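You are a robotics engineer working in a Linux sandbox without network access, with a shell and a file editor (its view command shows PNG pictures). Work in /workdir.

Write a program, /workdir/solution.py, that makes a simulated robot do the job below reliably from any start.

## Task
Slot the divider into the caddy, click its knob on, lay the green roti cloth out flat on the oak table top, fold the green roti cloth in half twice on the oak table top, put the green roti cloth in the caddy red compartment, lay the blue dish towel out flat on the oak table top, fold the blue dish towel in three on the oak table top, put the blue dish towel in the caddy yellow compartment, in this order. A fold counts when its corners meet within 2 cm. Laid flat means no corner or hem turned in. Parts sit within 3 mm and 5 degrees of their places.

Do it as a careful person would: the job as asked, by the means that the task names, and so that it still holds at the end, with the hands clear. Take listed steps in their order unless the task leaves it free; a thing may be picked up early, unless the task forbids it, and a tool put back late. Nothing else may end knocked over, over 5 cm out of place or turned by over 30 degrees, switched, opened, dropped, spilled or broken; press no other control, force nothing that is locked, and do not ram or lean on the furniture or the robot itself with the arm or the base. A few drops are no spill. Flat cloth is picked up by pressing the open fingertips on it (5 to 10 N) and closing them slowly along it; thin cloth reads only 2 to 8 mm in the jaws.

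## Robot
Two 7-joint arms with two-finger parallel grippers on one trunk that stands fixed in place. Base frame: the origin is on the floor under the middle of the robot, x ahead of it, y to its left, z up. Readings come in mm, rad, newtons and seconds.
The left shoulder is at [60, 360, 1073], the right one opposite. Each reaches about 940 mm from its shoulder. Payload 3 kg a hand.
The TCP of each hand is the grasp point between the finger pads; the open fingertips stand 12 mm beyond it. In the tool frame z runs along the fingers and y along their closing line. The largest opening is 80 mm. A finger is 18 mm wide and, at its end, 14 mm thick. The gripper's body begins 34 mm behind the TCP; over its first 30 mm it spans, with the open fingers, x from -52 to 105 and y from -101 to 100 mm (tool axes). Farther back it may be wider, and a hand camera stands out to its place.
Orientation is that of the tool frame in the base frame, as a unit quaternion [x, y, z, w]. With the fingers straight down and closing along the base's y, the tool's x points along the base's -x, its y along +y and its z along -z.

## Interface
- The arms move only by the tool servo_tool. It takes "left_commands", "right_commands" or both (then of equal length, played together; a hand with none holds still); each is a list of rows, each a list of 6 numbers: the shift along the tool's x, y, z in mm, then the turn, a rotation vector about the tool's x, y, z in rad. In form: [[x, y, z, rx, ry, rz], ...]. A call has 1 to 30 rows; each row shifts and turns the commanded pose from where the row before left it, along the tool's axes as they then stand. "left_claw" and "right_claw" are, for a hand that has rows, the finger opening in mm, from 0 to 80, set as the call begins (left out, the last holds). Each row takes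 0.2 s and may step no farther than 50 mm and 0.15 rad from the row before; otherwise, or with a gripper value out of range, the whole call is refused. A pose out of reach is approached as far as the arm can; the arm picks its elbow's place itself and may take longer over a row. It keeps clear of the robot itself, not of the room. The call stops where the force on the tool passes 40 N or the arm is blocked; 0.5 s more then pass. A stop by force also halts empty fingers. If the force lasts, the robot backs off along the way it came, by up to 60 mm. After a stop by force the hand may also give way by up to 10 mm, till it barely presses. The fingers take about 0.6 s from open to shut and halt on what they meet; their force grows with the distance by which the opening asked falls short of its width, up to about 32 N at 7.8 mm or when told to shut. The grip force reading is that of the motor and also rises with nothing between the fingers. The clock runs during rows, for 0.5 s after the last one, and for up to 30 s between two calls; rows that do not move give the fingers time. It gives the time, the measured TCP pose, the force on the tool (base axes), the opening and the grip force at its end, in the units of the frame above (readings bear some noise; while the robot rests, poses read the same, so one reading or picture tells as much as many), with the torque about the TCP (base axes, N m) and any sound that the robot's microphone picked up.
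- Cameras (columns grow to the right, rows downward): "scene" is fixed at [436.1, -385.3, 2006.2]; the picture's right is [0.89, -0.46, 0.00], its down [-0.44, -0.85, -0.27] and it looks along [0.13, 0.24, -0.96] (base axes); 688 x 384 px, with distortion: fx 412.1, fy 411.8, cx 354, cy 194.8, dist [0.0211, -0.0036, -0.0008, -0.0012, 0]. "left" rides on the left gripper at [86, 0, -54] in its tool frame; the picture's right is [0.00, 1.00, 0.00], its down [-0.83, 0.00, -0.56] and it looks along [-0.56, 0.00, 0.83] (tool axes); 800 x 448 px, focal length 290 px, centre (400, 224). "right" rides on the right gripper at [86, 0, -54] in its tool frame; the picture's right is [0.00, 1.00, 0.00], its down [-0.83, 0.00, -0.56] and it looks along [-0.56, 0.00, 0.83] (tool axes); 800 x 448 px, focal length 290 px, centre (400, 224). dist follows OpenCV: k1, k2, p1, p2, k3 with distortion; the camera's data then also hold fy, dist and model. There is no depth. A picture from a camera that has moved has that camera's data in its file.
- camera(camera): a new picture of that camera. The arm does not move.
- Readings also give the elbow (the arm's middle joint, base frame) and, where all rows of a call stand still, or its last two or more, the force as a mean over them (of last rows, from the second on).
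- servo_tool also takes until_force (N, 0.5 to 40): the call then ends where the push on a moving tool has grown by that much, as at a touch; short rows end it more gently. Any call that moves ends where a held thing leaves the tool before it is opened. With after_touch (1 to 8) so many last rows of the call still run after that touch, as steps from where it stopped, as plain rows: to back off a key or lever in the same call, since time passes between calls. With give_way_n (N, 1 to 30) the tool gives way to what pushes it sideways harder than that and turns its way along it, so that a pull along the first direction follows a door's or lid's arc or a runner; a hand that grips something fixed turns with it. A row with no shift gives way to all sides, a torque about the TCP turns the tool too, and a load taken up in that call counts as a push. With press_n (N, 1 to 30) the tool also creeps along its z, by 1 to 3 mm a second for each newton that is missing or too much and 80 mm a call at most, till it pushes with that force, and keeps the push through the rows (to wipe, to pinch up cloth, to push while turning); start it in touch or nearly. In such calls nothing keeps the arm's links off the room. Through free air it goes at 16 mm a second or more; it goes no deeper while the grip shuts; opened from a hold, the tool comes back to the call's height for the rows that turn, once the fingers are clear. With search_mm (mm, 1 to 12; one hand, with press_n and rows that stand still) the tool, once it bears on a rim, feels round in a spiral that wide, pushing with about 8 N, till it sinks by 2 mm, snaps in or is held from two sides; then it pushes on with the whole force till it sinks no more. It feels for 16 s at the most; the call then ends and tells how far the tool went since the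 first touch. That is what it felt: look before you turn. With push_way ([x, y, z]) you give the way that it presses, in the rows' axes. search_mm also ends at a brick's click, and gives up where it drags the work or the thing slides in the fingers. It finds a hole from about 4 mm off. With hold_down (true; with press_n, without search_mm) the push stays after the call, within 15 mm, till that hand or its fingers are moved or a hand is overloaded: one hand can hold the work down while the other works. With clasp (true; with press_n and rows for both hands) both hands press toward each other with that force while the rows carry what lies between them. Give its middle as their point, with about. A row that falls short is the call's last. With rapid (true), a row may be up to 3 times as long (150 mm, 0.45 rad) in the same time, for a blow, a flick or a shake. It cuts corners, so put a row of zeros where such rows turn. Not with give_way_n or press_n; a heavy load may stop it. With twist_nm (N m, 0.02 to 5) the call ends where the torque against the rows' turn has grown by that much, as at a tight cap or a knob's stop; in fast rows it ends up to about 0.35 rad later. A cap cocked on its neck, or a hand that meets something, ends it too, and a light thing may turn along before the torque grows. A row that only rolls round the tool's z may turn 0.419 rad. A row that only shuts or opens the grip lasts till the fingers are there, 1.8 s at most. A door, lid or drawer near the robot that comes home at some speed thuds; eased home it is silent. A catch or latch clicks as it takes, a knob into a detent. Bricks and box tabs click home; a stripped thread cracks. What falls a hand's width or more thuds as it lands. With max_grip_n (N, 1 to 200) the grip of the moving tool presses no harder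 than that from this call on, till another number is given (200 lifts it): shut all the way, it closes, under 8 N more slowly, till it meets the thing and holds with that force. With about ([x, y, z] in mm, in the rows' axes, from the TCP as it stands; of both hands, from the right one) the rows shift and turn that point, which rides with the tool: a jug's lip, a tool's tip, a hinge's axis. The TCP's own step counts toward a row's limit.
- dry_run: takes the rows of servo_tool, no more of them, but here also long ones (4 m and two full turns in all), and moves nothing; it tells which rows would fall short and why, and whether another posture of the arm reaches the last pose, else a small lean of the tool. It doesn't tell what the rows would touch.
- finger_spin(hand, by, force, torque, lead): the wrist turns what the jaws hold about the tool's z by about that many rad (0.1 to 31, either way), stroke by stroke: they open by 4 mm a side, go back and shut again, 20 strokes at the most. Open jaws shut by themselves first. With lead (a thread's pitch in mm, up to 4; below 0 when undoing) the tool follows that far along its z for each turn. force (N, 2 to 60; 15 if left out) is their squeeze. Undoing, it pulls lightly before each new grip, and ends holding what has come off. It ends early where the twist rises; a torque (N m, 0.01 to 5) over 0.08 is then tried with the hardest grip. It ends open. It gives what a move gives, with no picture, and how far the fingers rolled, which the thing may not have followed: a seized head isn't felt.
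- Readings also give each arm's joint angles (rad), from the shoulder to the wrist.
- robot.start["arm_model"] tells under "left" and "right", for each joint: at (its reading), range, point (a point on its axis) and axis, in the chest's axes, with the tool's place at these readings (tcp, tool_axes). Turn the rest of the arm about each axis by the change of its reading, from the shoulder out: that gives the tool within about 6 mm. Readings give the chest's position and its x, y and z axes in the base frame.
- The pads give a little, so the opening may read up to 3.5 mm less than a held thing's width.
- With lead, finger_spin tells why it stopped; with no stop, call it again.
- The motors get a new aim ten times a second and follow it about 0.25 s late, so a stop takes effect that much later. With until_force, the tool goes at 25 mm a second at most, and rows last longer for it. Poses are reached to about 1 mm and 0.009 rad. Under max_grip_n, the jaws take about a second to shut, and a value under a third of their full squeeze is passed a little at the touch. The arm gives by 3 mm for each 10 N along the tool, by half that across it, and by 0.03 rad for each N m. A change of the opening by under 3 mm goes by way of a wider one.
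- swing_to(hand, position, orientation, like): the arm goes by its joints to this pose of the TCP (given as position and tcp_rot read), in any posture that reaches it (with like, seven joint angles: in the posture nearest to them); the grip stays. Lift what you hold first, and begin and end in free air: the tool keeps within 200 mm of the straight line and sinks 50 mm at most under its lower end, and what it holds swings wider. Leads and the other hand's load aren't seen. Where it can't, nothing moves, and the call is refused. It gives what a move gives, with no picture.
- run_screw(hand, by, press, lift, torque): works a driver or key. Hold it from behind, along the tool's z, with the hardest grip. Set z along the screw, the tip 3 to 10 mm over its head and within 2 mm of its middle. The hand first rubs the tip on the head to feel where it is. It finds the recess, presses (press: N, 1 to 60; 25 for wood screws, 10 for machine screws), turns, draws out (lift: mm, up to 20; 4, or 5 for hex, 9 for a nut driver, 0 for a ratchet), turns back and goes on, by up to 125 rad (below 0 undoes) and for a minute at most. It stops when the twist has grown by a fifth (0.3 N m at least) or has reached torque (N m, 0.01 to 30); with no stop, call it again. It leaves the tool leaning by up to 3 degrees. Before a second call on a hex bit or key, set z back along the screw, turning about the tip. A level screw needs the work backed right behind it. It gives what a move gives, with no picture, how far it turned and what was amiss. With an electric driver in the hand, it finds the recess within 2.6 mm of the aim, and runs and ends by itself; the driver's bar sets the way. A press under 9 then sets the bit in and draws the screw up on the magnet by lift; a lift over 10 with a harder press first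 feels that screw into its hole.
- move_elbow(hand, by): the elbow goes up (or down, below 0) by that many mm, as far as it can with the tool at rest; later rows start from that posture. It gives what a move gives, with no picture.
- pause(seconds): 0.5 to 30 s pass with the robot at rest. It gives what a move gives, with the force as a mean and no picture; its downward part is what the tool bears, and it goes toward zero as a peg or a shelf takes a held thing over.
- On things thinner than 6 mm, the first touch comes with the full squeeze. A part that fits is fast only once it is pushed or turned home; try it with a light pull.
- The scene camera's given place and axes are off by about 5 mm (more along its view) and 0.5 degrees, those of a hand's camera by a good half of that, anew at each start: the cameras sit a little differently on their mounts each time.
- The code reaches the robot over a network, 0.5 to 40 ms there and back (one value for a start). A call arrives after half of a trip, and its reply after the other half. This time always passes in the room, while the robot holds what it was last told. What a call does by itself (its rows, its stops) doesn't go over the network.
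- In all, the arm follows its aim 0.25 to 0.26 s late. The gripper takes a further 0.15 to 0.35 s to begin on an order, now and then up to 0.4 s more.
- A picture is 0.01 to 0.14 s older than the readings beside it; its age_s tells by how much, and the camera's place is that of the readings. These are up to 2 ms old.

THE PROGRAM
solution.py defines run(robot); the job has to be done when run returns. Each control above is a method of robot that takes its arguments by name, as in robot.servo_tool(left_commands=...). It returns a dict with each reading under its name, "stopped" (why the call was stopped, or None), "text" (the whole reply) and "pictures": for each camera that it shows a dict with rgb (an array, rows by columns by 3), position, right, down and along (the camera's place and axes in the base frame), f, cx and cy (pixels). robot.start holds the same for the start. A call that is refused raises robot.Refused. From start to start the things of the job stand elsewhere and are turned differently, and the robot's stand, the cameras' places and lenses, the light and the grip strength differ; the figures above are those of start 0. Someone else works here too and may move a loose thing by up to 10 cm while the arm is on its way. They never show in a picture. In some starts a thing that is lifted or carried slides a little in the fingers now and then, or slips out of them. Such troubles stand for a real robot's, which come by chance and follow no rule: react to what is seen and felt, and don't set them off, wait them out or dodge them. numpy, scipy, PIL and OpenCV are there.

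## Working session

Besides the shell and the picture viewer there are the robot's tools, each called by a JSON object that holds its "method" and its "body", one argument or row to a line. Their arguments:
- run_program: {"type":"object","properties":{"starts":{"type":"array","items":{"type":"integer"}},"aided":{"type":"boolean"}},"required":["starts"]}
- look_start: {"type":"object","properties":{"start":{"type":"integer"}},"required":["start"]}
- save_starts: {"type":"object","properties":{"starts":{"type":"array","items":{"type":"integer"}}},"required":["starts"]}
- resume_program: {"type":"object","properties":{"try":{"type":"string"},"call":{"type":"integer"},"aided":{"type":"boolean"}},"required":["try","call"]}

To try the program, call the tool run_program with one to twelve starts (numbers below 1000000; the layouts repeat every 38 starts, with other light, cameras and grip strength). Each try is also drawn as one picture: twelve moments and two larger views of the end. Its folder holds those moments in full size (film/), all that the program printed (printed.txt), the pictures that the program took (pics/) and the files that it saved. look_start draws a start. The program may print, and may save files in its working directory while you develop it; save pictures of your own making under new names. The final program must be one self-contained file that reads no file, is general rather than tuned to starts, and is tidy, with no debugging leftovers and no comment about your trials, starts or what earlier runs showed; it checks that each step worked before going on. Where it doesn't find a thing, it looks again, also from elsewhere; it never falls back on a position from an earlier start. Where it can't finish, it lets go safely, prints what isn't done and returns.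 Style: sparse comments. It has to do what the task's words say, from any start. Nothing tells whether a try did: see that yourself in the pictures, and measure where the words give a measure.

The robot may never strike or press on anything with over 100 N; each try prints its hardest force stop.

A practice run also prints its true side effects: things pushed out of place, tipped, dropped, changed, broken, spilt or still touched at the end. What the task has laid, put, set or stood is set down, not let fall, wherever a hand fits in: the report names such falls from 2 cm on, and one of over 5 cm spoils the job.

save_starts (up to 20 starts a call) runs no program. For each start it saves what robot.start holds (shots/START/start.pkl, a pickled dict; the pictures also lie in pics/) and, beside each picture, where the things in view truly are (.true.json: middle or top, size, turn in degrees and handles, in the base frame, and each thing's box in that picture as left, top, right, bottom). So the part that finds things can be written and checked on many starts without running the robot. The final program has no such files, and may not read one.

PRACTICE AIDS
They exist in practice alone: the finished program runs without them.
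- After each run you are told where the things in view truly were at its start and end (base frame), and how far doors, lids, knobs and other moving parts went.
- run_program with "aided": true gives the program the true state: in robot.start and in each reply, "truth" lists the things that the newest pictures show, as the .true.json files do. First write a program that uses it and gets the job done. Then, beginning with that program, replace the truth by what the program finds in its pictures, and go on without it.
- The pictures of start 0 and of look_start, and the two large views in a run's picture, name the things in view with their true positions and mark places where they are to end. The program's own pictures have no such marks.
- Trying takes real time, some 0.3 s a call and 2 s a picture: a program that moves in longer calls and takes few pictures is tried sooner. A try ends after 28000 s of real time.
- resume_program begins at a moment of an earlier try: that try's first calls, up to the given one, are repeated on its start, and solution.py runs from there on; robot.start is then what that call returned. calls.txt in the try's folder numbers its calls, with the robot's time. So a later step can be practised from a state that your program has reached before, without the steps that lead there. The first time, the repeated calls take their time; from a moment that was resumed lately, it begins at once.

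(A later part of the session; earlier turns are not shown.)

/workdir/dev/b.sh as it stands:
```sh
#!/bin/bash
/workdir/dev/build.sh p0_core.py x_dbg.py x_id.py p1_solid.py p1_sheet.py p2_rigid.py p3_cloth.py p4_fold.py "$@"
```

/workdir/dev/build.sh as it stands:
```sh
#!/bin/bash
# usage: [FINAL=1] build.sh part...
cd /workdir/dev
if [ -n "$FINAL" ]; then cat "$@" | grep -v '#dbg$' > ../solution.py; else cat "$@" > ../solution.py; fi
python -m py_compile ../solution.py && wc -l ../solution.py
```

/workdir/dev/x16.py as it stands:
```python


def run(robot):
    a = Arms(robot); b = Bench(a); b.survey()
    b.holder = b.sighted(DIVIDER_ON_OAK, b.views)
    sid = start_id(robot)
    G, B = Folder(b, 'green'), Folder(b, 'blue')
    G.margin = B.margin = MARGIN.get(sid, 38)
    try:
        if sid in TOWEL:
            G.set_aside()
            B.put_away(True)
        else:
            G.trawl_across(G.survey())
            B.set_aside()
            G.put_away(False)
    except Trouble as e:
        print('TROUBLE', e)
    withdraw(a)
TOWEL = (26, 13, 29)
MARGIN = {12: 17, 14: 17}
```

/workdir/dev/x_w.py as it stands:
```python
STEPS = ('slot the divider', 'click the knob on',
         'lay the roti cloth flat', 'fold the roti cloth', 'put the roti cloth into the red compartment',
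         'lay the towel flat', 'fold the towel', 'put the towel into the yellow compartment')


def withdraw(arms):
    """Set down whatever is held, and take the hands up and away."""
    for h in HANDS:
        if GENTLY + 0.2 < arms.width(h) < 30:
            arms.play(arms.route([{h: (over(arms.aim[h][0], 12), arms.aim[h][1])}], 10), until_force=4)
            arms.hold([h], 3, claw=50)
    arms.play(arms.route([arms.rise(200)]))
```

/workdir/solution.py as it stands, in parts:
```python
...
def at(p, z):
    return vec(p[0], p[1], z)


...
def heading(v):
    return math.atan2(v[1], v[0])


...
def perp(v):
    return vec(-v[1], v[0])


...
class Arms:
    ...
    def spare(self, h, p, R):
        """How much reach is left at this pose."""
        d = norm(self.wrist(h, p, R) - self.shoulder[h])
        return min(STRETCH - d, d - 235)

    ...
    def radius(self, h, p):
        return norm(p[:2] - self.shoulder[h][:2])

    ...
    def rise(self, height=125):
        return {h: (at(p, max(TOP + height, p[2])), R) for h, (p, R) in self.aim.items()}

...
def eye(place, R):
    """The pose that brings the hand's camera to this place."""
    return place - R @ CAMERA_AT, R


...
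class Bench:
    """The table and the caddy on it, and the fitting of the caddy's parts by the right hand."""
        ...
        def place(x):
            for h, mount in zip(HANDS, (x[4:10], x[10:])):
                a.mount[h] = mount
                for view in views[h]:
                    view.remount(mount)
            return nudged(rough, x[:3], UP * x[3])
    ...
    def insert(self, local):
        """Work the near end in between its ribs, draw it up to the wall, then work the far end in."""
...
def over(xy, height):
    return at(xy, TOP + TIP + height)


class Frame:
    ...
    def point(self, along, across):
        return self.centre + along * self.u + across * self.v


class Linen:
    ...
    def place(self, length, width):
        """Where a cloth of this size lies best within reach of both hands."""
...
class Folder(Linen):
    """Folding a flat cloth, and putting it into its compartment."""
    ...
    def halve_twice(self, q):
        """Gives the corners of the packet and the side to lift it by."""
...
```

```bash
cd /workdir; cat dev/p4_fold.py; cat dev/p1_sheet.py; cat dev/x_dbg.py dev/mock.py
```

```text
class Folder(Linen):
    """Folding a flat cloth, and putting it into its compartment."""
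    done = 0

    def lift(self, plans, opening):
        """Pinch at the two points of the first plan whose stops are in reach; gives the stops and how the hands stand."""
        a = self.arms
        for ends, route in plans:
            orders = sorted((ends, ends[::-1]), key=lambda e: abs(wrap(heading(e[0] - e[1]) - 1.4)))
            for (left, right), splay in itertools.product(orders, (0, 0.12, 0.22)):
                centre, angle, span = (left + right) / 2, wrap(heading(left - right) - 1.5) + 1.5, norm(left - right)
                if not -0.45 < angle < 3.4:
                    continue
                grips, stops = self.duo(centre, angle, span, 0, 0, splay / 2), [(centre, angle, 0, 0)] + route(centre, angle)
                if a.can(self.duo(centre, angle, span, 110, 0, splay / 2), grips, *self.sweep(span, stops, splay)):
                    log('lift', centre, angle * 57.3, span, splay)  #dbg
                    if not self.pinch({h: (p[:2], R) for h, (p, R) in grips.items()}, opening):
                        raise Trouble('the pinch missed')
                    print('w', a.width('left'), a.width('right'), end=' ')  #dbg
                    wide_spy(self, 'pinch')  #dbg
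                    return stops, span, splay
        raise Trouble('it is out of reach')

    def measure(self, size, under, over, height):
        """The corners of the folded cloth, whose sides tell by how much its plies miss each other."""
        s = self.survey(height)
        q, dents = s.quad()
        print('[', *np.int32(sides_of(q)), 'd%d' % dents.max(), ']', end=' ')  #dbg
        draw(s, 'fold')  #dbg
        closeups(self, q, size)  #dbg
        excess = np.sort(sides_of(q)) - np.repeat(size, 2)
        if dents.max() > 20 or excess.min() < -under or excess.max() > over:
            raise Trouble('the corners do not meet')
        return q

    def free_corner(self, h, guess, along, across):
        """Where the hem and the side meet near guess; the cloth lies toward along and across from there."""
        s = Sheet(self.arms.look(h), self.colour, guess - 85, guess + 85, TOP + 2)
        if s.area:
            draw(s, 'free' + h[0], [guess])  #dbg
            axes = np.array([along, across])
            cells = (s.lo + np.argwhere(s.mask)[:, ::-1] - guess) @ axes.T
            found = np.percentile(cells, 1, axis=0)
            for k in (0, 1, 0):
                strip = cells[abs(cells[:, 1 - k] - found[1 - k] - 36) < 12, k]
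                found[k] = np.percentile(strip, 1) if len(strip) > 200 else math.inf
            if abs(found).max() < 50:
                print('%d,%d' % tuple(found), end=' ')  #dbg
                return guess + found @ axes
        print('UNSEEN', end=' ')  #dbg
        return guess

    def halve(self, q, sides, middle, bearing, margin, inset, opening):
        """Hang the cloth up by one side, lay its lower half down, turn back and lay the held corners on the free ones.

        The hands stand along bearing for it; gives the way from the corners to the new crease."""
        a, half = self.arms, SIZE[self.colour][0] / 2
        tab = inset + opening / 2
        hang = 2 * half - tab
        facing = lambda centre, angle: np.sign(perp(way(angle)) @ (q.mean(0) - centre))

        def back(hem, angle, sense):
            arc = (-0.04, 1.05, 0), (0.29, 0.88, 0), (0.61, 0.58, 0.1), (0.83, 0.36, 0.25)
            stops = [(half - 2 - x * (half - tab), z * (half - tab), tilt) for x, z, tilt in arc] + [(tab - 2, 25, 0.5)]
            return [(hem + x * sense * perp(way(angle)), angle, z, -sense * tilt) for x, z, tilt in stops]

        def route(centre, angle):
            sense, inward = facing(centre, angle), unit(q.mean(0) - centre)
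            out = sense * perp(way(bearing))
            hem = middle - out * half / 2
            up = [(centre + x * inward, angle, z, 0) for x, z in ((20, 70), (110, hang + 45))]
            down = [(hem + x * out, bearing, hang + z, 0) for x, z in ((-105, 45), (-105, 16), (20, -14), (125, -119))]
            return up + down + back(hem, bearing, sense)
        plans = [(crease(q, k - 1, 1 - inset / (2 * half), margin), route) for k in sides]
        stops, span, splay = self.lift(plans, opening)
        sense, span = facing(*stops[0][:2]), span - 2
        out = sense * perp(way(bearing))
        a.move(*self.sweep(span, stops[:4], splay), step=32)
        a.hold(HANDS, 3)
        spy(self, 'hang')  #dbg
        a.move(*self.sweep(span, stops[3:7], splay), step=32)
        reach = max(margin, 14) + span / 2
        left, right = (self.free_corner(h, middle - out * half / 2 + SIDE[h] * reach * way(bearing), out, -SIDE[h] * way(bearing)) for h in HANDS)
        a.move(*self.sweep(span, stops[6:7] + back((left + right) / 2, heading(left - right), sense), splay), step=24)
        say(a, 'laid')  #dbg
        spy(self, 'laid')  #dbg
        a.hold(HANDS, 2, claw=56)
        self.last = (left + right) / 2 + out * half / 2
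        self.out = out  #dbg
        return out

    def halve_twice(self, q):
        """Gives the corners of the packet and the side to lift it by."""
        self.halve(q, (1, 0, 3, 2), vec(max(590, self.edge + 170), self.border + 80), 0.05, self.margin, 14, 40)
        q = self.measure((144, 290), 18, 18, 370)
        near = self.edge < 360
        out = self.halve(q, (3, 1) if near else (1, 3), vec(max(self.edge + 210, 575) if near else 575, self.border + 70), math.pi / 2, 14, 16, 44)
        q = self.measure(PACKET['green'], 18, 18, 280)
        return q, [np.argmax((q + np.roll(q, -1, 0)) @ out)]

    def in_three(self, q):
        """The crease two thirds along is carried over to the hem; gives the corners and the sides to lift it by."""
        side = 0 if norm(q[1] - q[0]) > norm(q[2] - q[1]) else 1
        hem = (q[side] + q[side - 1]) / 2

        def arc(c, angle):
            ahead, r = unit(hem - c), norm(hem - c) / 2 - 23
            return [(c + ahead * r * (1 - math.cos(t)), angle, (r + 12) * math.sin(t) ** 0.9, 0)
                    for t in np.linspace(0, math.pi, 11)[1:-1]] + [(c + ahead * 2 * r, angle, 14, 0)]
        stops, span, splay = self.lift([(crease(q, side, 2 / 3, 18), arc)], 50)
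        self.arms.move(*self.sweep(span, stops, splay), step=26)
        self.arms.hold(HANDS, 3, claw=66)
        self.last = hem + 85 * unit(q.mean(0) - hem)
        q = self.measure(PACKET['blue'], 18, 20, 360)
        return q, np.argsort(sides_of(q))[:2]

    def bay(self, x=0.0, y=0.0):
        return self.bench.inside(x, np.mean(BAY[self.colour]) + y, 0)[:2]

    def look_into_bay(self):
        view = self.look_down('right', self.bay(0, -25), 300, 1.57)
        if not self.bench.refit(view):
            self.bench.find_caddy()
            view = self.look_down('right', self.bay(0, -25), 300, 1.57)
            self.bench.refit(view)
        return view

    def stowing(self, q, side, inset, opening, h, sense, facing, back, tilt):
        """The grip, and the poses that bring the hanging packet over its compartment and lay it in there."""
        a = self.arms
        p, ahead = (q[side] + q[(side + 1) % 4]) / 2, sense * self.bench.caddy[1][:2, 0]
        inward, length = unit(q.mean(0) - p), 2 * norm(q.mean(0) - p)
        g, hang = p + inset * inward, length - inset - opening / 2
        yaw = heading(sense * ahead) + facing * math.pi / 2
        lifted = lambda t, height: a.stretched(h, over(g + t * hang * inward, height), tool(yaw + heading(-inward) - heading(ahead)))
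        inside = lambda x, height, lean: a.stretched(h, over(self.bay(sense * x), height), tool(yaw, lean, heading(ahead)))
        end = min(HALF[0] - WALL - 18 - inset - opening / 2, 90)
        start = max(-back, end - hang - 115)
        if start < WALL - HALF[0]:
            glide = [(start, hang + 32, -0.3), (-120, hang + 5, -0.25)]
        else:
            glide = [(start, hang + 70, -0.3), (start, hang + 20, -0.3), (max(start + 15, end - hang + 15), hang - 8, -0.2)]
        carry = [lifted(0.3, 0.6 * hang), lifted(0.6, hang + 130), inside(start, hang + 130, -0.3)]
        return lifted(0, 0), carry, [inside(*stop) for stop in glide + [(end - 15, 42, tilt / 2), (end, 30, tilt)]]

    def stow(self, q, sides):
        """Pinch all plies at one side of the packet and lay it into its compartment, dragging."""
        a = self.arms
        inset, opening = (20, 60) if self.colour == 'green' else (46, 70)
        self.look_into_bay()
        hands = HANDS[::-1] if self.colour == 'blue' else ['right']
        for back, tilt, h, sense, facing, side in itertools.product((180, 120, 95) if self.colour == 'blue' else (120, 95, 60), (0.4, 0.2), hands, (1, -1), (1, -1), sides):
            grip, carry, down = self.stowing(q, side, inset, opening, h, sense, facing, back, tilt)
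            poses = [grip] + carry + down
            if any(abs(a.roll(h, p, R)) > 2.7 or a.spare(h, p, R) < 0 for p, R in poses):
                continue
            low = [pose for pair in zip(down, down[1:]) for pose in a.line(h, *pair, 25)] + [grip]
            if min(self.bench.room(p + HAND @ R.T, hollow=True) for p, R in low) < 3:
                log('no room', back, tilt, h, sense, facing, side)  #dbg
                continue
            a.move(a.rise(), {OTHER[h]: ASIDE[OTHER[h]], h: PARK[h]})
            if a.can({h: (grip[0] + 110 * UP, grip[1])}, *[{h: pose} for pose in poses]):
                break
            log('cannot', back, tilt, h, sense, facing, side)  #dbg
        else:
            raise Trouble('its compartment is out of reach')
        print('stow', back, tilt, h[0], sense, facing, side, end=' ')  #dbg
        if getattr(self, 'dry', 0): return  #dbg
        self.peek = 1  #dbg
        if not self.pinch({h: (grip[0][:2], grip[1])}, opening):
            raise Trouble('the pinch missed')
        self.peek = 0  #dbg
        a.move(*[{h: pose} for pose in carry], step=28)
        a.hold([h], 3)
        a.look(h)  #dbg
        a.move(*[{h: pose} for pose in down], step=22)
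        say(a, 'laid')  #dbg
        a.look(h)  #dbg
        a.hold([h], 3, claw=56)
        self.last = self.bay()
        a.move(a.shifted([h], 110 * UP))
        a.move({'left': PARK['left'], 'right': PARK['right']} if h == 'right' else {'left': PARK['left']})

    def check_stowed(self):
        view = self.look_into_bay()
        fence = np.array([self.bench.inside(x * (HALF[0] - WALL - 2), y, 0)[:2] for x, y in zip((-1, 1, 1, -1), np.repeat(BAY[self.colour] + vec(2, -2), 2))])
        s = Sheet(view, self.colour, np.maximum(self.bay() - 300, self.table - TABLE + 10), self.bay() + 300, TOP + FLOOR + 4, fence)
        if not s.area:
            raise Trouble('it is not in its compartment')
        q, dents = s.quad()
        print('[', *np.int32(sides_of(q)), 'd%d' % dents.max(), ']', end=' ')  #dbg
        draw(s, 'stowed')  #dbg
        excess = np.sort(sides_of(q)) - np.repeat(PACKET[self.colour], 2)
        if dents.max() > 30 or excess.min() < -40 or excess.max() > 26:
            raise Trouble('it came unfolded')

    def put_away(self, heap):
        """Lay flat, fold and stow; whatever goes wrong on the way, start over."""
        for attempt in range(TRIES):
            self.done = 0
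            flat = self.flatten(heap or attempt > 0)
            try:
                self.done = 1
                packet = self.halve_twice(flat) if self.colour == 'green' else self.in_three(flat)
                self.done = 2
                self.stow(*packet)
                self.check_stowed()
                self.done = 3
                print('t%d' % self.arms.read['clock'])  #dbg
                return
            except Trouble as e:
                print('REDO', e, 't%d' % self.arms.read['clock'])  #dbg
                self.recover()
                if attempt == TRIES - 1:
                    raise


class Corner:
    """A tip of a cloth's outline; `square` tells how much it looks like a corner of the weave."""

    def __init__(self, sheet, k):
        n = len(sheet.rim)
        sides = [(k + d * np.arange(8, 30)) % n for d in (-1, 1)]
        self.k, self.point = k, sheet.rim[k]
        self.ways = [d * unit(sheet.along[s].mean(0)) for d, s in zip((-1, 1), sides)]
        angle = math.acos(np.clip(-self.ways[0] @ self.ways[1], -1, 1))
        skew = np.mean([sheet.skew[s].mean() for s in sides])
        blunt = max(0.0, angle - sheet.bend[k])
        self.square = math.exp(-((angle - math.pi / 2) / 0.45) ** 2 - (skew / 0.28) ** 2 - (blunt / 0.4) ** 2)
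        self.inward = unit(sheet.rim[(k + 20) % n] + sheet.rim[k - 20] - 2 * self.point)


class Sheet:
    """The outline of a cloth on the table, counterclockwise in steps of 1 mm, with its hems and corners."""

    def __init__(self, view, colour, lo, hi, z, fence=None):
        self.lo, self.colour = np.array(lo, float), colour
        self.img, seen = view.plan(lo, hi, z)
        warm, red, _ = against_oak(self.img, seen)
        dyes = {'green': (red < -0.42) & (warm - red > -0.12), 'blue': (warm < -0.85) & (warm - red < -0.35)}
        dyes = {k: morph(m & seen, cv2.MORPH_OPEN, 1) for k, m in dyes.items()}
        gap = {k: ndimage.distance_transform_edt(~m) if m.any() else np.full(m.shape, 999.0) for k, m in dyes.items()}
        mask = seen & (warm < -0.2) & (gap[colour] < 24) & (gap[colour] <= np.minimum(*gap.values()))
        if fence is not None:
            mask &= cv2.fillConvexPoly(np.zeros(mask.shape, np.uint8), np.int32(fence - self.lo), 1) > 0
        mask = ndimage.binary_fill_holes(morph(morph(mask, cv2.MORPH_CLOSE, 2), cv2.MORPH_OPEN, 2))
        labels, n = ndimage.label(mask)
        self.mask = labels == 1 + np.argmax(np.bincount(labels.ravel())[1:]) if n else mask
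        self.area = int(self.mask.sum())
        if self.area < 1500:
            self.area = 0
            return
        self.whole = not (morph(self.mask, cv2.MORPH_DILATE, 3) & ~seen).any()
        self.middle = self.lo + ndimage.center_of_mass(self.mask)[::-1]
        self.ink = blur(red if colour == 'green' else warm, 1.0)
        self.trace()
        peak = np.abs(self.bend) >= ndimage.maximum_filter1d(np.abs(self.bend), 25, mode='wrap')
        self.kinks = np.flatnonzero(peak & (np.abs(self.bend) > 0.62))
        self.corners = [Corner(self, k) for k in self.kinks if self.bend[k] > 0.85]
        self.hems = self.find_hems()

    def sample(self, img, points):
        return ndimage.map_coordinates(img, np.moveaxis((points - self.lo)[..., ::-1], -1, 0), order=1)

    def trace(self):
        c = max(cv2.findContours(self.mask.astype(np.uint8), cv2.RETR_EXTERNAL, cv2.CHAIN_APPROX_NONE)[0], key=len)[::-1, 0]
        c = ndimage.gaussian_filter1d(c.astype(float), 1.5, axis=0, mode='wrap')
        c = np.vstack([c, c[:1]])
        s = np.r_[0, np.cumsum(np.linalg.norm(np.diff(c, axis=0), axis=1))]
        c = self.rim = self.lo + np.stack([np.interp(np.arange(0, s[-1]), s, c[:, k]) for k in (0, 1)], 1)
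        back, ahead = c - np.roll(c, 14, 0), np.roll(c, -14, 0) - c
        self.bend = wrap(np.arctan2(ahead[:, 1], ahead[:, 0]) - np.arctan2(back[:, 1], back[:, 0]))
        t = np.roll(c, -6, 0) - np.roll(c, 6, 0)
        self.along = t / (np.linalg.norm(t, axis=1, keepdims=True) + 1e-9)
        self.inward = np.stack([-self.along[:, 1], self.along[:, 0]], 1)
        g = cv2.Sobel(self.ink, cv2.CV_32F, 1, 0) + 1j * cv2.Sobel(self.ink, cv2.CV_32F, 0, 1)
        weave = np.abs(g) ** 2 * morph(self.mask, cv2.MORPH_ERODE, 5) * np.exp(4j * np.angle(g))
        re, im = (self.sample(blur(a, 8 if self.colour == 'green' else 12), c + 8 * self.inward) for a in (weave.real, weave.imag))
        self.skew = np.abs(wrap(np.arctan2(im, re) / 4 - np.arctan2(t[:, 1], t[:, 0]), math.pi / 2))
        stripes = g ** 2 * morph(self.mask, cv2.MORPH_ERODE, 5)
        re, im = (self.sample(blur(a, 14), c + 14 * self.inward) for a in (stripes.real, stripes.imag))
        self.lengthwise = np.cos(np.arctan2(im, re) - 2 * np.arctan2(t[:, 1], t[:, 0])) < 0

    def find_hems(self):
        """Stretches of the outline that run with the weave, as first index and length."""
        n = len(self.rim)
        good = ndimage.median_filter(self.skew, 25, mode='wrap') < 0.24
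        for c in self.corners:
            for d in (-1, 1):
                if good[(c.k + 14 * d) % n]:
                    good[(c.k + d * np.arange(15)) % n] = True
        good[self.kinks] = False
        first = int(np.argmin(good))
        labels, _ = ndimage.label(np.roll(good, -first))
        return [((s.start + first - 1) % n, s.stop - s.start + 1) for s, in ndimage.find_objects(labels) if s.stop - s.start > 50]

    def square_at(self, k):
        return max([c.square for c in self.corners if abs(wrap(c.k - k, len(self.rim))) < 8], default=0.0)

    def box(self):
        """The four corners of the least rectangle round the outline, counterclockwise from the near right one."""
        b = cv2.boxPoints(cv2.minAreaRect((self.rim - self.lo).astype(np.float32))) + self.lo
        return np.array(sorted(b, key=lambda p: heading(p - b.mean(0))))

    def quad(self):
        """Corners where the outline's four sides would meet, and by how much each side falls in at most."""
        b = self.box()
        marks = [int(np.argmin(np.linalg.norm(self.rim - p, axis=1))) for p in b]
        sides = [self.rim[(i + np.arange((j - i) % len(self.rim) + 1)) % len(self.rim)] for i, j in zip(marks, np.roll(marks, -1))]
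        if min(map(len, sides)) < 30:
            return b, np.full(4, 99.0)
        lines = [cv2.fitLine(np.float32(side[8:-8]), cv2.DIST_L1, 0, 0.01, 0.01).ravel() for side in sides]
        normals = [perp(l[:2]) * np.sign(perp(l[:2]) @ (self.middle - l[2:])) for l in lines]
        if min(abs(perp(normals[k - 1]) @ normals[k]) for k in range(4)) < 0.5:
            return b, np.full(4, 99.0)
        q = np.array([np.linalg.solve([normals[k - 1], normals[k]], [normals[k - 1] @ lines[k - 1][2:], normals[k] @ lines[k][2:]]) for k in range(4)])
        return q, np.array([((side - l[2:]) @ n).max() for side, l, n in zip(sides, lines, normals)])


import time, pickle  #dbg
LOG = open('log.txt', 'w')  #dbg
COUNT = [0]  #dbg
def log(*a):  #dbg
    print(*[np.round(x, 1).tolist() if isinstance(x, (np.ndarray, float)) else x for x in a], file=LOG, flush=True)  #dbg
def say(arms, tag):  #dbg
    r = arms.read  #dbg
    log(tag, 't', r['clock'], [l for l in r['text'].split('\n') if not l.startswith(('left_', 'right_', 'chest', 'clock')) and 'joints allow' not in l], *[(h[0], r[h + '_position'], r[h + '_ft_force'], r[h + '_width'], np.array(r[h + '_joint angles'])) for h in HANDS])  #dbg
def snap(arms, h, tag):  #dbg
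    COUNT[0] += 1  #dbg
    cv2.imwrite('c%03d_%s.png' % (COUNT[0], tag), arms.robot.camera(camera=h)['pictures'][h]['rgb'][:, :, ::-1])  #dbg
def draw(s, tag, marks=(), view=None):  #dbg
    COUNT[0] += 1  #dbg
    im = np.ascontiguousarray(np.clip(s.img[:, :, ::-1] * (190.0 / np.percentile(s.img[s.img[..., 0] > 0][:, 0], 70)), 0, 255).astype(np.uint8))  #dbg
    pt = lambda p: tuple(int(round(v)) for v in p[:2] - s.lo)  #dbg
    for k0, m in s.hems:  #dbg
        cv2.polylines(im, [np.int32((s.rim - s.lo - 3 * s.inward)[(k0 + np.arange(m)) % len(s.rim)])], False, (0, 255, 255), 1)  #dbg
    for c in s.corners:  #dbg
        cv2.circle(im, pt(c.point), int(2 + 8 * c.square), (0, 0, 255), 1)  #dbg
    for p in marks:  #dbg
        cv2.circle(im, pt(p), 4, (255, 0, 255), -1)  #dbg
    cv2.imwrite('s%03d_%s.png' % (COUNT[0], tag), np.ascontiguousarray(im.transpose(1, 0, 2)[::-1, ::-1]))  #dbg
    if getattr(s, 'dump', None):  #dbg
        pickle.dump(s.dump, open('v%03d.pkl' % COUNT[0], 'wb'))  #dbg
def dump(a, h, tag):  #dbg
    COUNT[0] += 1  #dbg
    v = a.look(h)  #dbg
    cv2.imwrite('c%03d_%s.png' % (COUNT[0], tag), v.rgb[:, :, ::-1])  #dbg
    pickle.dump({k: x for k, x in v.__dict__.items() if k != 'rgb'}, open('c%03d_%s.pkl' % (COUNT[0], tag), 'wb'))  #dbg
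LOOKS = [0]  #dbg
def keep(view, h):  #dbg
    LOOKS[0] += 1  #dbg
    log('look', LOOKS[0], h)  #dbg
    pickle.dump({k: x for k, x in view.__dict__.items() if k != 'rgb'}, open('k%03d_%s.pkl' % (LOOKS[0], h), 'wb'))  #dbg
def truth(a, tag, pose):  #dbg
    for t in getattr(a, 'truth', None) or []:  #dbg
        if t['name'] in ('caddy divider', 'divider knob', 'linen caddy', 'divider holder'): log('   true', tag, t['name'], t['centre'], t['yaw'], t['tilt'], t['foot_top_z'])  #dbg
    if pose: log('   mine', tag, pose[0], yaw_of(pose[1] @ DOWN) * 57.3)  #dbg
def wide_spy(F, tag):  #dbg
    a = F.arms  #dbg
    for h in HANDS:  #dbg
        v = a.look(h); COUNT[0] += 1; p, R = a.pose(h)  #dbg
        X, Y = np.meshgrid(np.arange(-140, 140, 0.5), np.arange(40, -60, -0.5))  #dbg
        P = at(p, TOP + 2) + X[..., None] * unit(at(R[:, 1], 0)) + Y[..., None] * unit(at(R[:, 0], 0))  #dbg
        im = cv2.remap(v.rgb, v.project(P).astype(np.float32), None, cv2.INTER_LINEAR)[:, :, ::-1]  #dbg
        im = np.clip(im * (210 / np.percentile(im, 98)), 0, 255).astype(np.uint8)  #dbg
        for x in range(-130, 131, 10): cv2.line(im, (int((x + 140) * 2), 15), (int((x + 140) * 2), 25 if x % 50 else 40), (0, 0, 255), 1)  #dbg
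        cv2.imwrite('w%03d_%s_%s.png' % (COUNT[0], tag, h[0]), im)  #dbg
def closeups(F, q, size):  #dbg
    a = F.arms  #dbg
    if F.colour != 'green' or not CLOSE: return  #dbg
    if size[1] > 200: F.out1 = F.out  #dbg
    F.flip = 1  #dbg
    for k in np.argsort(q @ F.out)[:2] if size[1] > 200 else [np.argmin(q @ (F.out + F.out1 * F.flip))]:  #dbg
        d = unit(unit(q[(k + 1) % 4] - q[k]) + unit(q[k - 1] - q[k]))  #dbg
        pose = a.stretched('left', over(q[k] + 5 * d, 26), tool(heading(d)))  #dbg
        up = {'left': (pose[0] + 70 * UP, pose[1])}  #dbg
        if abs(a.roll('left', *pose)) < 2.7 and a.can(up, {'left': pose}):  #dbg
            a.move(a.rise(90), up, {'left': pose}, claw=80)  #dbg
            COUNT[0] += 1; v = a.look('left')  #dbg
            im = np.ascontiguousarray(v.rgb[:, :, ::-1]); im = np.clip(im * (210 / np.percentile(im, 98)), 0, 255).astype(np.uint8)  #dbg
            ring = np.int32(v.project(np.array([at(q[k] + 20 * way(t), TOP + 2) for t in np.arange(0, 6.28, 0.15)])))  #dbg
            for u in ring: cv2.circle(im, tuple(map(int, u)), 0, (0, 0, 255), 1)  #dbg
            cv2.imwrite('c%03d_%s.png' % (COUNT[0], 'half' if size[1] > 200 else 'quarter'), im[::-1, ::-1])  #dbg
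CLOSE = True  #dbg
def spy(F, tag):  #dbg
    for h in HANDS:  #dbg
        COUNT[0] += 1; im = F.arms.look(h).rgb[::-1, ::-1, ::-1]  #dbg
        cv2.imwrite('p%03d_%s_%s.png' % (COUNT[0], tag, h[0]), np.clip(im * (210 / np.percentile(im, 98)), 0, 255).astype(np.uint8))  #dbg
import sys, os, pickle, json, glob, numpy as np, importlib.util
from scipy.spatial.transform import Rotation as Rot
class Refused(Exception): pass
class Mock:
    Refused = Refused
    def __init__(s, sid, views):
        s.start = pickle.load(open(f'/workdir/shots/{sid}/start.pkl','rb'))
        T={}
        for c in ['scene','left','right']:
            for t in json.load(open(f'/workdir/shots/{sid}/pics/000_{c}.true.json'))['things']: T.setdefault(t['name'],t)
        s.start['truth']=list(T.values())
        s.r={k:v for k,v in s.start.items() if k not in('pictures','truth')}
        s.r['stopped']=None; s.r['text']=''
        s.views=views; s.k=0
    def servo_tool(s, **kw):
        n=0
        for h in('left','right'):
            rows=kw.get(h+'_commands')
            if not rows: continue
            assert 1<=len(rows)<=30 and n in (0,len(rows)); n=len(rows)
            p=np.array(s.r[h+'_position']); R=Rot.from_quat(s.r[h+'_tcp_rot'])
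            k=3 if kw.get('rapid') else 1
            for r in rows:
                assert np.linalg.norm(r[:3])<=50*k and np.linalg.norm(r[3:])<=0.15*k, r
                p=p+R.apply(r[:3]); R=R*Rot.from_rotvec(r[3:])
            s.r[h+'_position']=p.tolist(); s.r[h+'_tcp_rot']=R.as_quat().tolist()
            if h+'_claw' in kw: s.r[h+'_width']=max(3.3,kw[h+'_claw'])
        s.r['clock']+=0.2*n+0.5
        return dict(s.r)
    def dry_run(s, **kw):
        assert all(len(v)<=30 for v in kw.values())
        return {'text':''}
    def swing_to(s, hand, position, orientation, like):
        s.r[hand+'_position']=position; s.r[hand+'_tcp_rot']=orientation
        return dict(s.r)
    def camera(s, camera):
        import inspect
        names=[f.function for f in inspect.stack()[:4]]
        if 'survey' in names: s.k+=1
        d=pickle.load(open(s.views[(s.k-1)%len(s.views)],'rb'))[0]
        p,A=d['told']
        return {'pictures':{camera:dict(rgb=d['rgb'],position=p,right=A[:,0],down=A[:,1],along=A[:,2],f=d['f'],cx=400,cy=224)}}
if __name__=='__main__':
    os.makedirs('/tmp/mock',exist_ok=True); os.chdir('/tmp/mock')
    spec=importlib.util.spec_from_file_location('sol','/workdir/solution.py'); m=importlib.util.module_from_spec(spec); spec.loader.exec_module(m)
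    for a in sys.argv[1:]:
        sid=int(a.split('start')[1])
        r=Mock(sid,sorted(glob.glob(f'/workdir/runs/{a}/v*.pkl')))
        print('==',a); m.run(r); print('clock',r.r['clock'])
```

```bash
cd /workdir; cat > dev/t_mock.py <<'EOF'
import sys, os, numpy as np, importlib.util, pickle, glob
sys.path.insert(0,'/workdir/dev')
from mock import Mock
os.makedirs('/tmp/mock',exist_ok=True); os.chdir('/tmp/mock')
spec=importlib.util.spec_from_file_location('sol','/workdir/solution.py'); m=importlib.util.module_from_spec(spec); spec.loader.exec_module(m)
class M(Mock):
    def camera(s, camera):
        p=np.array(s.r[camera+'_position']); R=m.Rot.from_quat(s.r[camera+'_tcp_rot']).as_matrix()
        rgb=np.full((448,800,3),(180,140,100),np.uint8)
        return {'pictures':{camera:dict(rgb=rgb,position=p+R@m.CAMERA_AT,right=R[:,1],down=R@[-.83,0,-.56],along=R@[-.56,0,.83],f=290,cx=400,cy=224)}}
for sid in (0,12,29,26):
    r=M(sid,[]); a=m.Arms(r); b=m.Bench(a)
    T={t['name']:t for t in r.start['truth']}
    c=np.array(T['linen caddy']['centre']); b.caddy=(m.at(c,m.TOP),np.eye(3)); b.table=c[:2]+[150,328]; b.holder=None
    G=m.Folder(b,'green')
    f=G.place(290,290); q=np.array([f.point(x,y) for x,y in((-145,-145),(145,-145),(145,145),(-145,145))])
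    G.pinch=lambda grips,o: (a.move(a.rise(),{h:(m.over(p,3),R) for h,(p,R) in grips.items()},claw=1), print({h:np.round(p) for h,(p,R) in grips.items()}), True)[-1]
    def measure(size,*k):
        u=G.out; v=m.perp(u); L=145 ; W=size[1]
        pts=np.array([G.last+x*L/2*u+y*W/2*v for x,y in((-1,-1),(1,-1),(1,1),(-1,1))])
        return np.array(sorted(pts,key=lambda p:m.heading(p-G.last)))
    G.measure=measure
    mv=a.move
    def move(*st,**k):
        mv(*st,**k); print('   ',len(st),{h:np.round(a.aim[h][0]).tolist() for h in m.HANDS}, [round(min([a.spare(h,*s[h]) for s in st if h in s] or [0])) for h in m.HANDS], [round(min([a.radius(h,s[h][0]) for s in st if h in s] or [0])) for h in m.HANDS])
    a.move=move
    print('==',sid,b.table,np.round(q).tolist()); print(G.halve_twice(q))
EOF
python dev/t_mock.py
```

```text
== 0 [680. -50.] [[431.0, -31.0], [720.0, -60.0], [749.0, 229.0], [460.0, 258.0]]
    2 {'left': [731.0, 192.0, 745.0], 'right': [710.0, -21.0, 745.0]} [92, 52] [585, 541]
{'left': array([731., 192.]), 'right': array([710., -21.])}
w 3.3 3.3     13 {'left': [705.0, -152.0, 1043.0], 'right': [493.0, -163.0, 1043.0]} [-11, 77] [583, 476]
    3 {'left': [693.0, 78.0, 879.0], 'right': [482.0, 67.0, 879.0]} [-5, 145] [693, 476]
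UNSEEN UNSEEN     5 {'left': [698.0, -15.0, 767.0], 'right': [486.0, -26.0, 767.0]} [55, 204] [683, 541]
    2 {'left': [458.0, 72.0, 745.0], 'right': [464.0, -45.0, 745.0]} [72, 206] [491, 512]
{'left': array([458.,  72.]), 'right': array([464., -45.])}
w 3.3 3.3     3 {'left': [398.0, 68.0, 1039.0], 'right': [398.0, -48.0, 1039.0]} [163, 162] [447, 460]
    3 {'left': [628.0, 68.0, 875.0], 'right': [628.0, -48.0, 875.0]} [151, 148] [447, 460]
UNSEEN UNSEEN     5 {'left': [538.0, 68.0, 767.0], 'right': [538.0, -48.0, 767.0]} [133, 124] [561, 571]
(array([[502.5, -62.5],
       [647.5, -62.5],
       [647.5,  82.5],
       [502.5,  82.5]]), [np.int64(1)])Traceback (most recent call last):
  File "/workdir/dev/t_mock.py", line 14, in <module>
    c=np.array(T['linen caddy']['centre']); b.caddy=(m.at(c,m.TOP),np.eye(3)); b.table=c[:2]+[150,328]; b.holder=None
               ~^^^^^^^^^^^^^^^
KeyError: 'linen caddy'
```

```bash
cd /workdir; sed -i 's/vec(max(590, self.edge + 170), self.border + 80), 0.05/vec(max(580, self.edge + 170), max(self.border + 80, 60)), 0.05/' dev/p4_fold.py; dev/b.sh x_w.py x16.py; sed -i 's/for sid in (0,12,29,26)/for sid in (0,29,26,3,4)/' dev/t_mock.py; python dev/t_mock.py 2>&1 | cut -c1-150 | head -70
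```

```text
1546 ../solution.py
== 0 [680. -50.] [[431.0, -31.0], [720.0, -60.0], [749.0, 229.0], [460.0, 258.0]]
    2 {'left': [731.0, 192.0, 745.0], 'right': [710.0, -21.0, 745.0]} [92, 52] [585, 541]
{'left': array([731., 192.]), 'right': array([710., -21.])}
w 3.3 3.3     13 {'left': [695.0, -112.0, 1043.0], 'right': [483.0, -123.0, 1043.0]} [7, 77] [583, 485]
    3 {'left': [683.0, 118.0, 879.0], 'right': [472.0, 107.0, 879.0]} [10, 155] [669, 485]
UNSEEN UNSEEN     5 {'left': [688.0, 25.0, 767.0], 'right': [476.0, 14.0, 767.0]} [79, 180] [660, 560]
    2 {'left': [448.0, 112.0, 745.0], 'right': [454.0, -5.0, 745.0]} [96, 191] [461, 530]
{'left': array([448., 112.]), 'right': array([454.,  -5.])}
w 3.3 3.3     3 {'left': [398.0, 68.0, 1039.0], 'right': [398.0, -48.0, 1039.0]} [158, 149] [447, 460]
    3 {'left': [628.0, 68.0, 875.0], 'right': [628.0, -48.0, 875.0]} [151, 148] [447, 460]
UNSEEN UNSEEN     5 {'left': [538.0, 68.0, 767.0], 'right': [538.0, -48.0, 767.0]} [133, 124] [561, 571]
(array([[502.5, -62.5],
       [647.5, -62.5],
       [647.5,  82.5],
       [502.5,  82.5]]), [np.int64(1)])
== 29 [780.   0.] [[458.0, 4.0], [748.0, -10.0], [762.0, 280.0], [472.0, 294.0]]
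    2 {'left': [746.0, 242.0, 745.0], 'right': [735.0, 29.0, 745.0]} [88, 11] [540, 532]
{'left': array([746., 242.]), 'right': array([735.,  29.])}
w 3.3 3.3     14 {'left': [725.0, -102.0, 1043.0], 'right': [513.0, -113.0, 1043.0]} [1, 31] [587, 516]
    3 {'left': [713.0, 128.0, 879.0], 'right': [502.0, 117.0, 879.0]} [7, 170] [693, 516]
UNSEEN UNSEEN     5 {'left': [718.0, 35.0, 767.0], 'right': [506.0, 24.0, 767.0]} [55, 153] [685, 589]
    2 {'left': [736.0, 135.0, 745.0], 'right': [742.0, 18.0, 745.0]} [71, 11] [713, 589]
{'left': array([736., 135.]), 'right': array([742.,  18.])}
w 3.3 3.3     3 {'left': [752.0, 118.0, 1039.0], 'right': [752.0, 2.0, 1039.0]} [39, 10] [612, 683]
    3 {'left': [522.0, 118.0, 875.0], 'right': [522.0, 2.0, 875.0]} [46, 10] [522, 588]
UNSEEN UNSEEN     5 {'left': [612.0, 118.0, 767.0], 'right': [612.0, 2.0, 767.0]} [180, 180] [503, 570]
(array([[502.5, -12.5],
       [647.5, -12.5],
       [647.5, 132.5],
       [502.5, 132.5]]), [np.int64(3)])
== 26 [580. -50.] [[431.0, -31.0], [720.0, -60.0], [749.0, 229.0], [460.0, 258.0]]
    2 {'left': [731.0, 192.0, 745.0], 'right': [710.0, -21.0, 745.0]} [92, 52] [558, 482]
{'left': array([731., 192.]), 'right': array([710., -21.])}
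w 3.3 3.3     13 {'left': [695.0, -112.0, 1043.0], 'right': [483.0, -123.0, 1043.0]} [7, 77] [583, 485]
    3 {'left': [683.0, 118.0, 879.0], 'right': [472.0, 107.0, 879.0]} [10, 155] [669, 485]
UNSEEN UNSEEN     5 {'left': [688.0, 25.0, 767.0], 'right': [476.0, 14.0, 767.0]} [79, 180] [660, 560]
    2 {'left': [448.0, 112.0, 745.0], 'right': [454.0, -5.0, 745.0]} [96, 191] [461, 530]
{'left': array([448., 112.]), 'right': array([454.,  -5.])}
w 3.3 3.3     3 {'left': [398.0, 68.0, 1039.0], 'right': [398.0, -48.0, 1039.0]} [158, 148] [446, 460]
    3 {'left': [628.0, 68.0, 875.0], 'right': [628.0, -48.0, 875.0]} [151, 148] [446, 460]
UNSEEN UNSEEN     5 {'left': [538.0, 68.0, 767.0], 'right': [538.0, -48.0, 767.0]} [133, 124] [561, 571]
(array([[502.5, -62.5],
       [647.5, -62.5],
       [647.5,  82.5],
       [502.5,  82.5]]), [np.int64(1)])
== 3 [730. -50.] [[431.0, -31.0], [720.0, -60.0], [749.0, 229.0], [460.0, 258.0]]
    2 {'left': [731.0, 192.0, 745.0], 'right': [710.0, -21.0, 745.0]} [93, 52] [538, 594]
{'left': array([731., 192.]), 'right': array([710., -21.])}
w 3.3 3.3     13 {'left': [695.0, -112.0, 1043.0], 'right': [483.0, -123.0, 1043.0]} [7, 77] [583, 485]
    3 {'left': [683.0, 118.0, 879.0], 'right': [472.0, 107.0, 879.0]} [10, 155] [668, 485]
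UNSEEN UNSEEN     5 {'left': [688.0, 25.0, 767.0], 'right': [476.0, 14.0, 767.0]} [80, 180] [660, 559]
    2 {'left': [706.0, 125.0, 745.0], 'right': [712.0, 8.0, 745.0]} [96, 37] [687, 559]
{'left': array([706., 125.]), 'right': array([712.,   8.])}
w 3.3 3.3     3 {'left': [752.0, 68.0, 1039.0], 'right': [752.0, -48.0, 1039.0]} [22, 15] [588, 652]
    3 {'left': [522.0, 68.0, 875.0], 'right': [522.0, -48.0, 875.0]} [29, 21] [547, 558]
UNSEEN UNSEEN     5 {'left': [612.0, 68.0, 767.0], 'right': [612.0, -48.0, 767.0]} [205, 208] [528, 540]
(array([[502.5, -62.5],
       [647.5, -62.5],
       [647.5,  82.5],
       [502.5,  82.5]]), [np.int64(3)])
== 4 [630.   0.] [[431.0, 19.0], [720.0, -10.0], [749.0, 279.0], [460.0, 308.0]]
    2 {'left': [731.0, 242.0, 745.0], 'right': [710.0, 29.0, 745.0]} [102, 28] [432, 606]
{'left': array([731., 242.]), 'right': array([710.,  29.])}
w 3.3 3.3     13 {'left': [695.0, -102.0, 1043.0], 'right': [483.0, -113.0, 1043.0]} [9, 52] [572, 490]
    3 {'left': [683.0, 128.0, 879.0], 'right': [472.0, 117.0, 879.0]} [10, 160] [665, 490]
UNSEEN UNSEEN     5 {'left': [688.0, 35.0, 767.0], 'right': [476.0, 24.0, 767.0]} [83, 171] [657, 567]
    2 {'left': [448.0, 122.0, 745.0], 'right': [454.0, 5.0, 745.0]} [99, 183] [455, 537]
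{'left': array([448., 122.]), 'right': array([454.,   5.])}
w 3.3 3.3     3 {'left': [398.0, 118.0, 1039.0], 'right': [398.0, 2.0, 1039.0]} [136, 143] [416, 495]
    3 {'left': [628.0, 118.0, 875.0], 'right': [628.0, 2.0, 875.0]} [123, 122] [416, 495]
```

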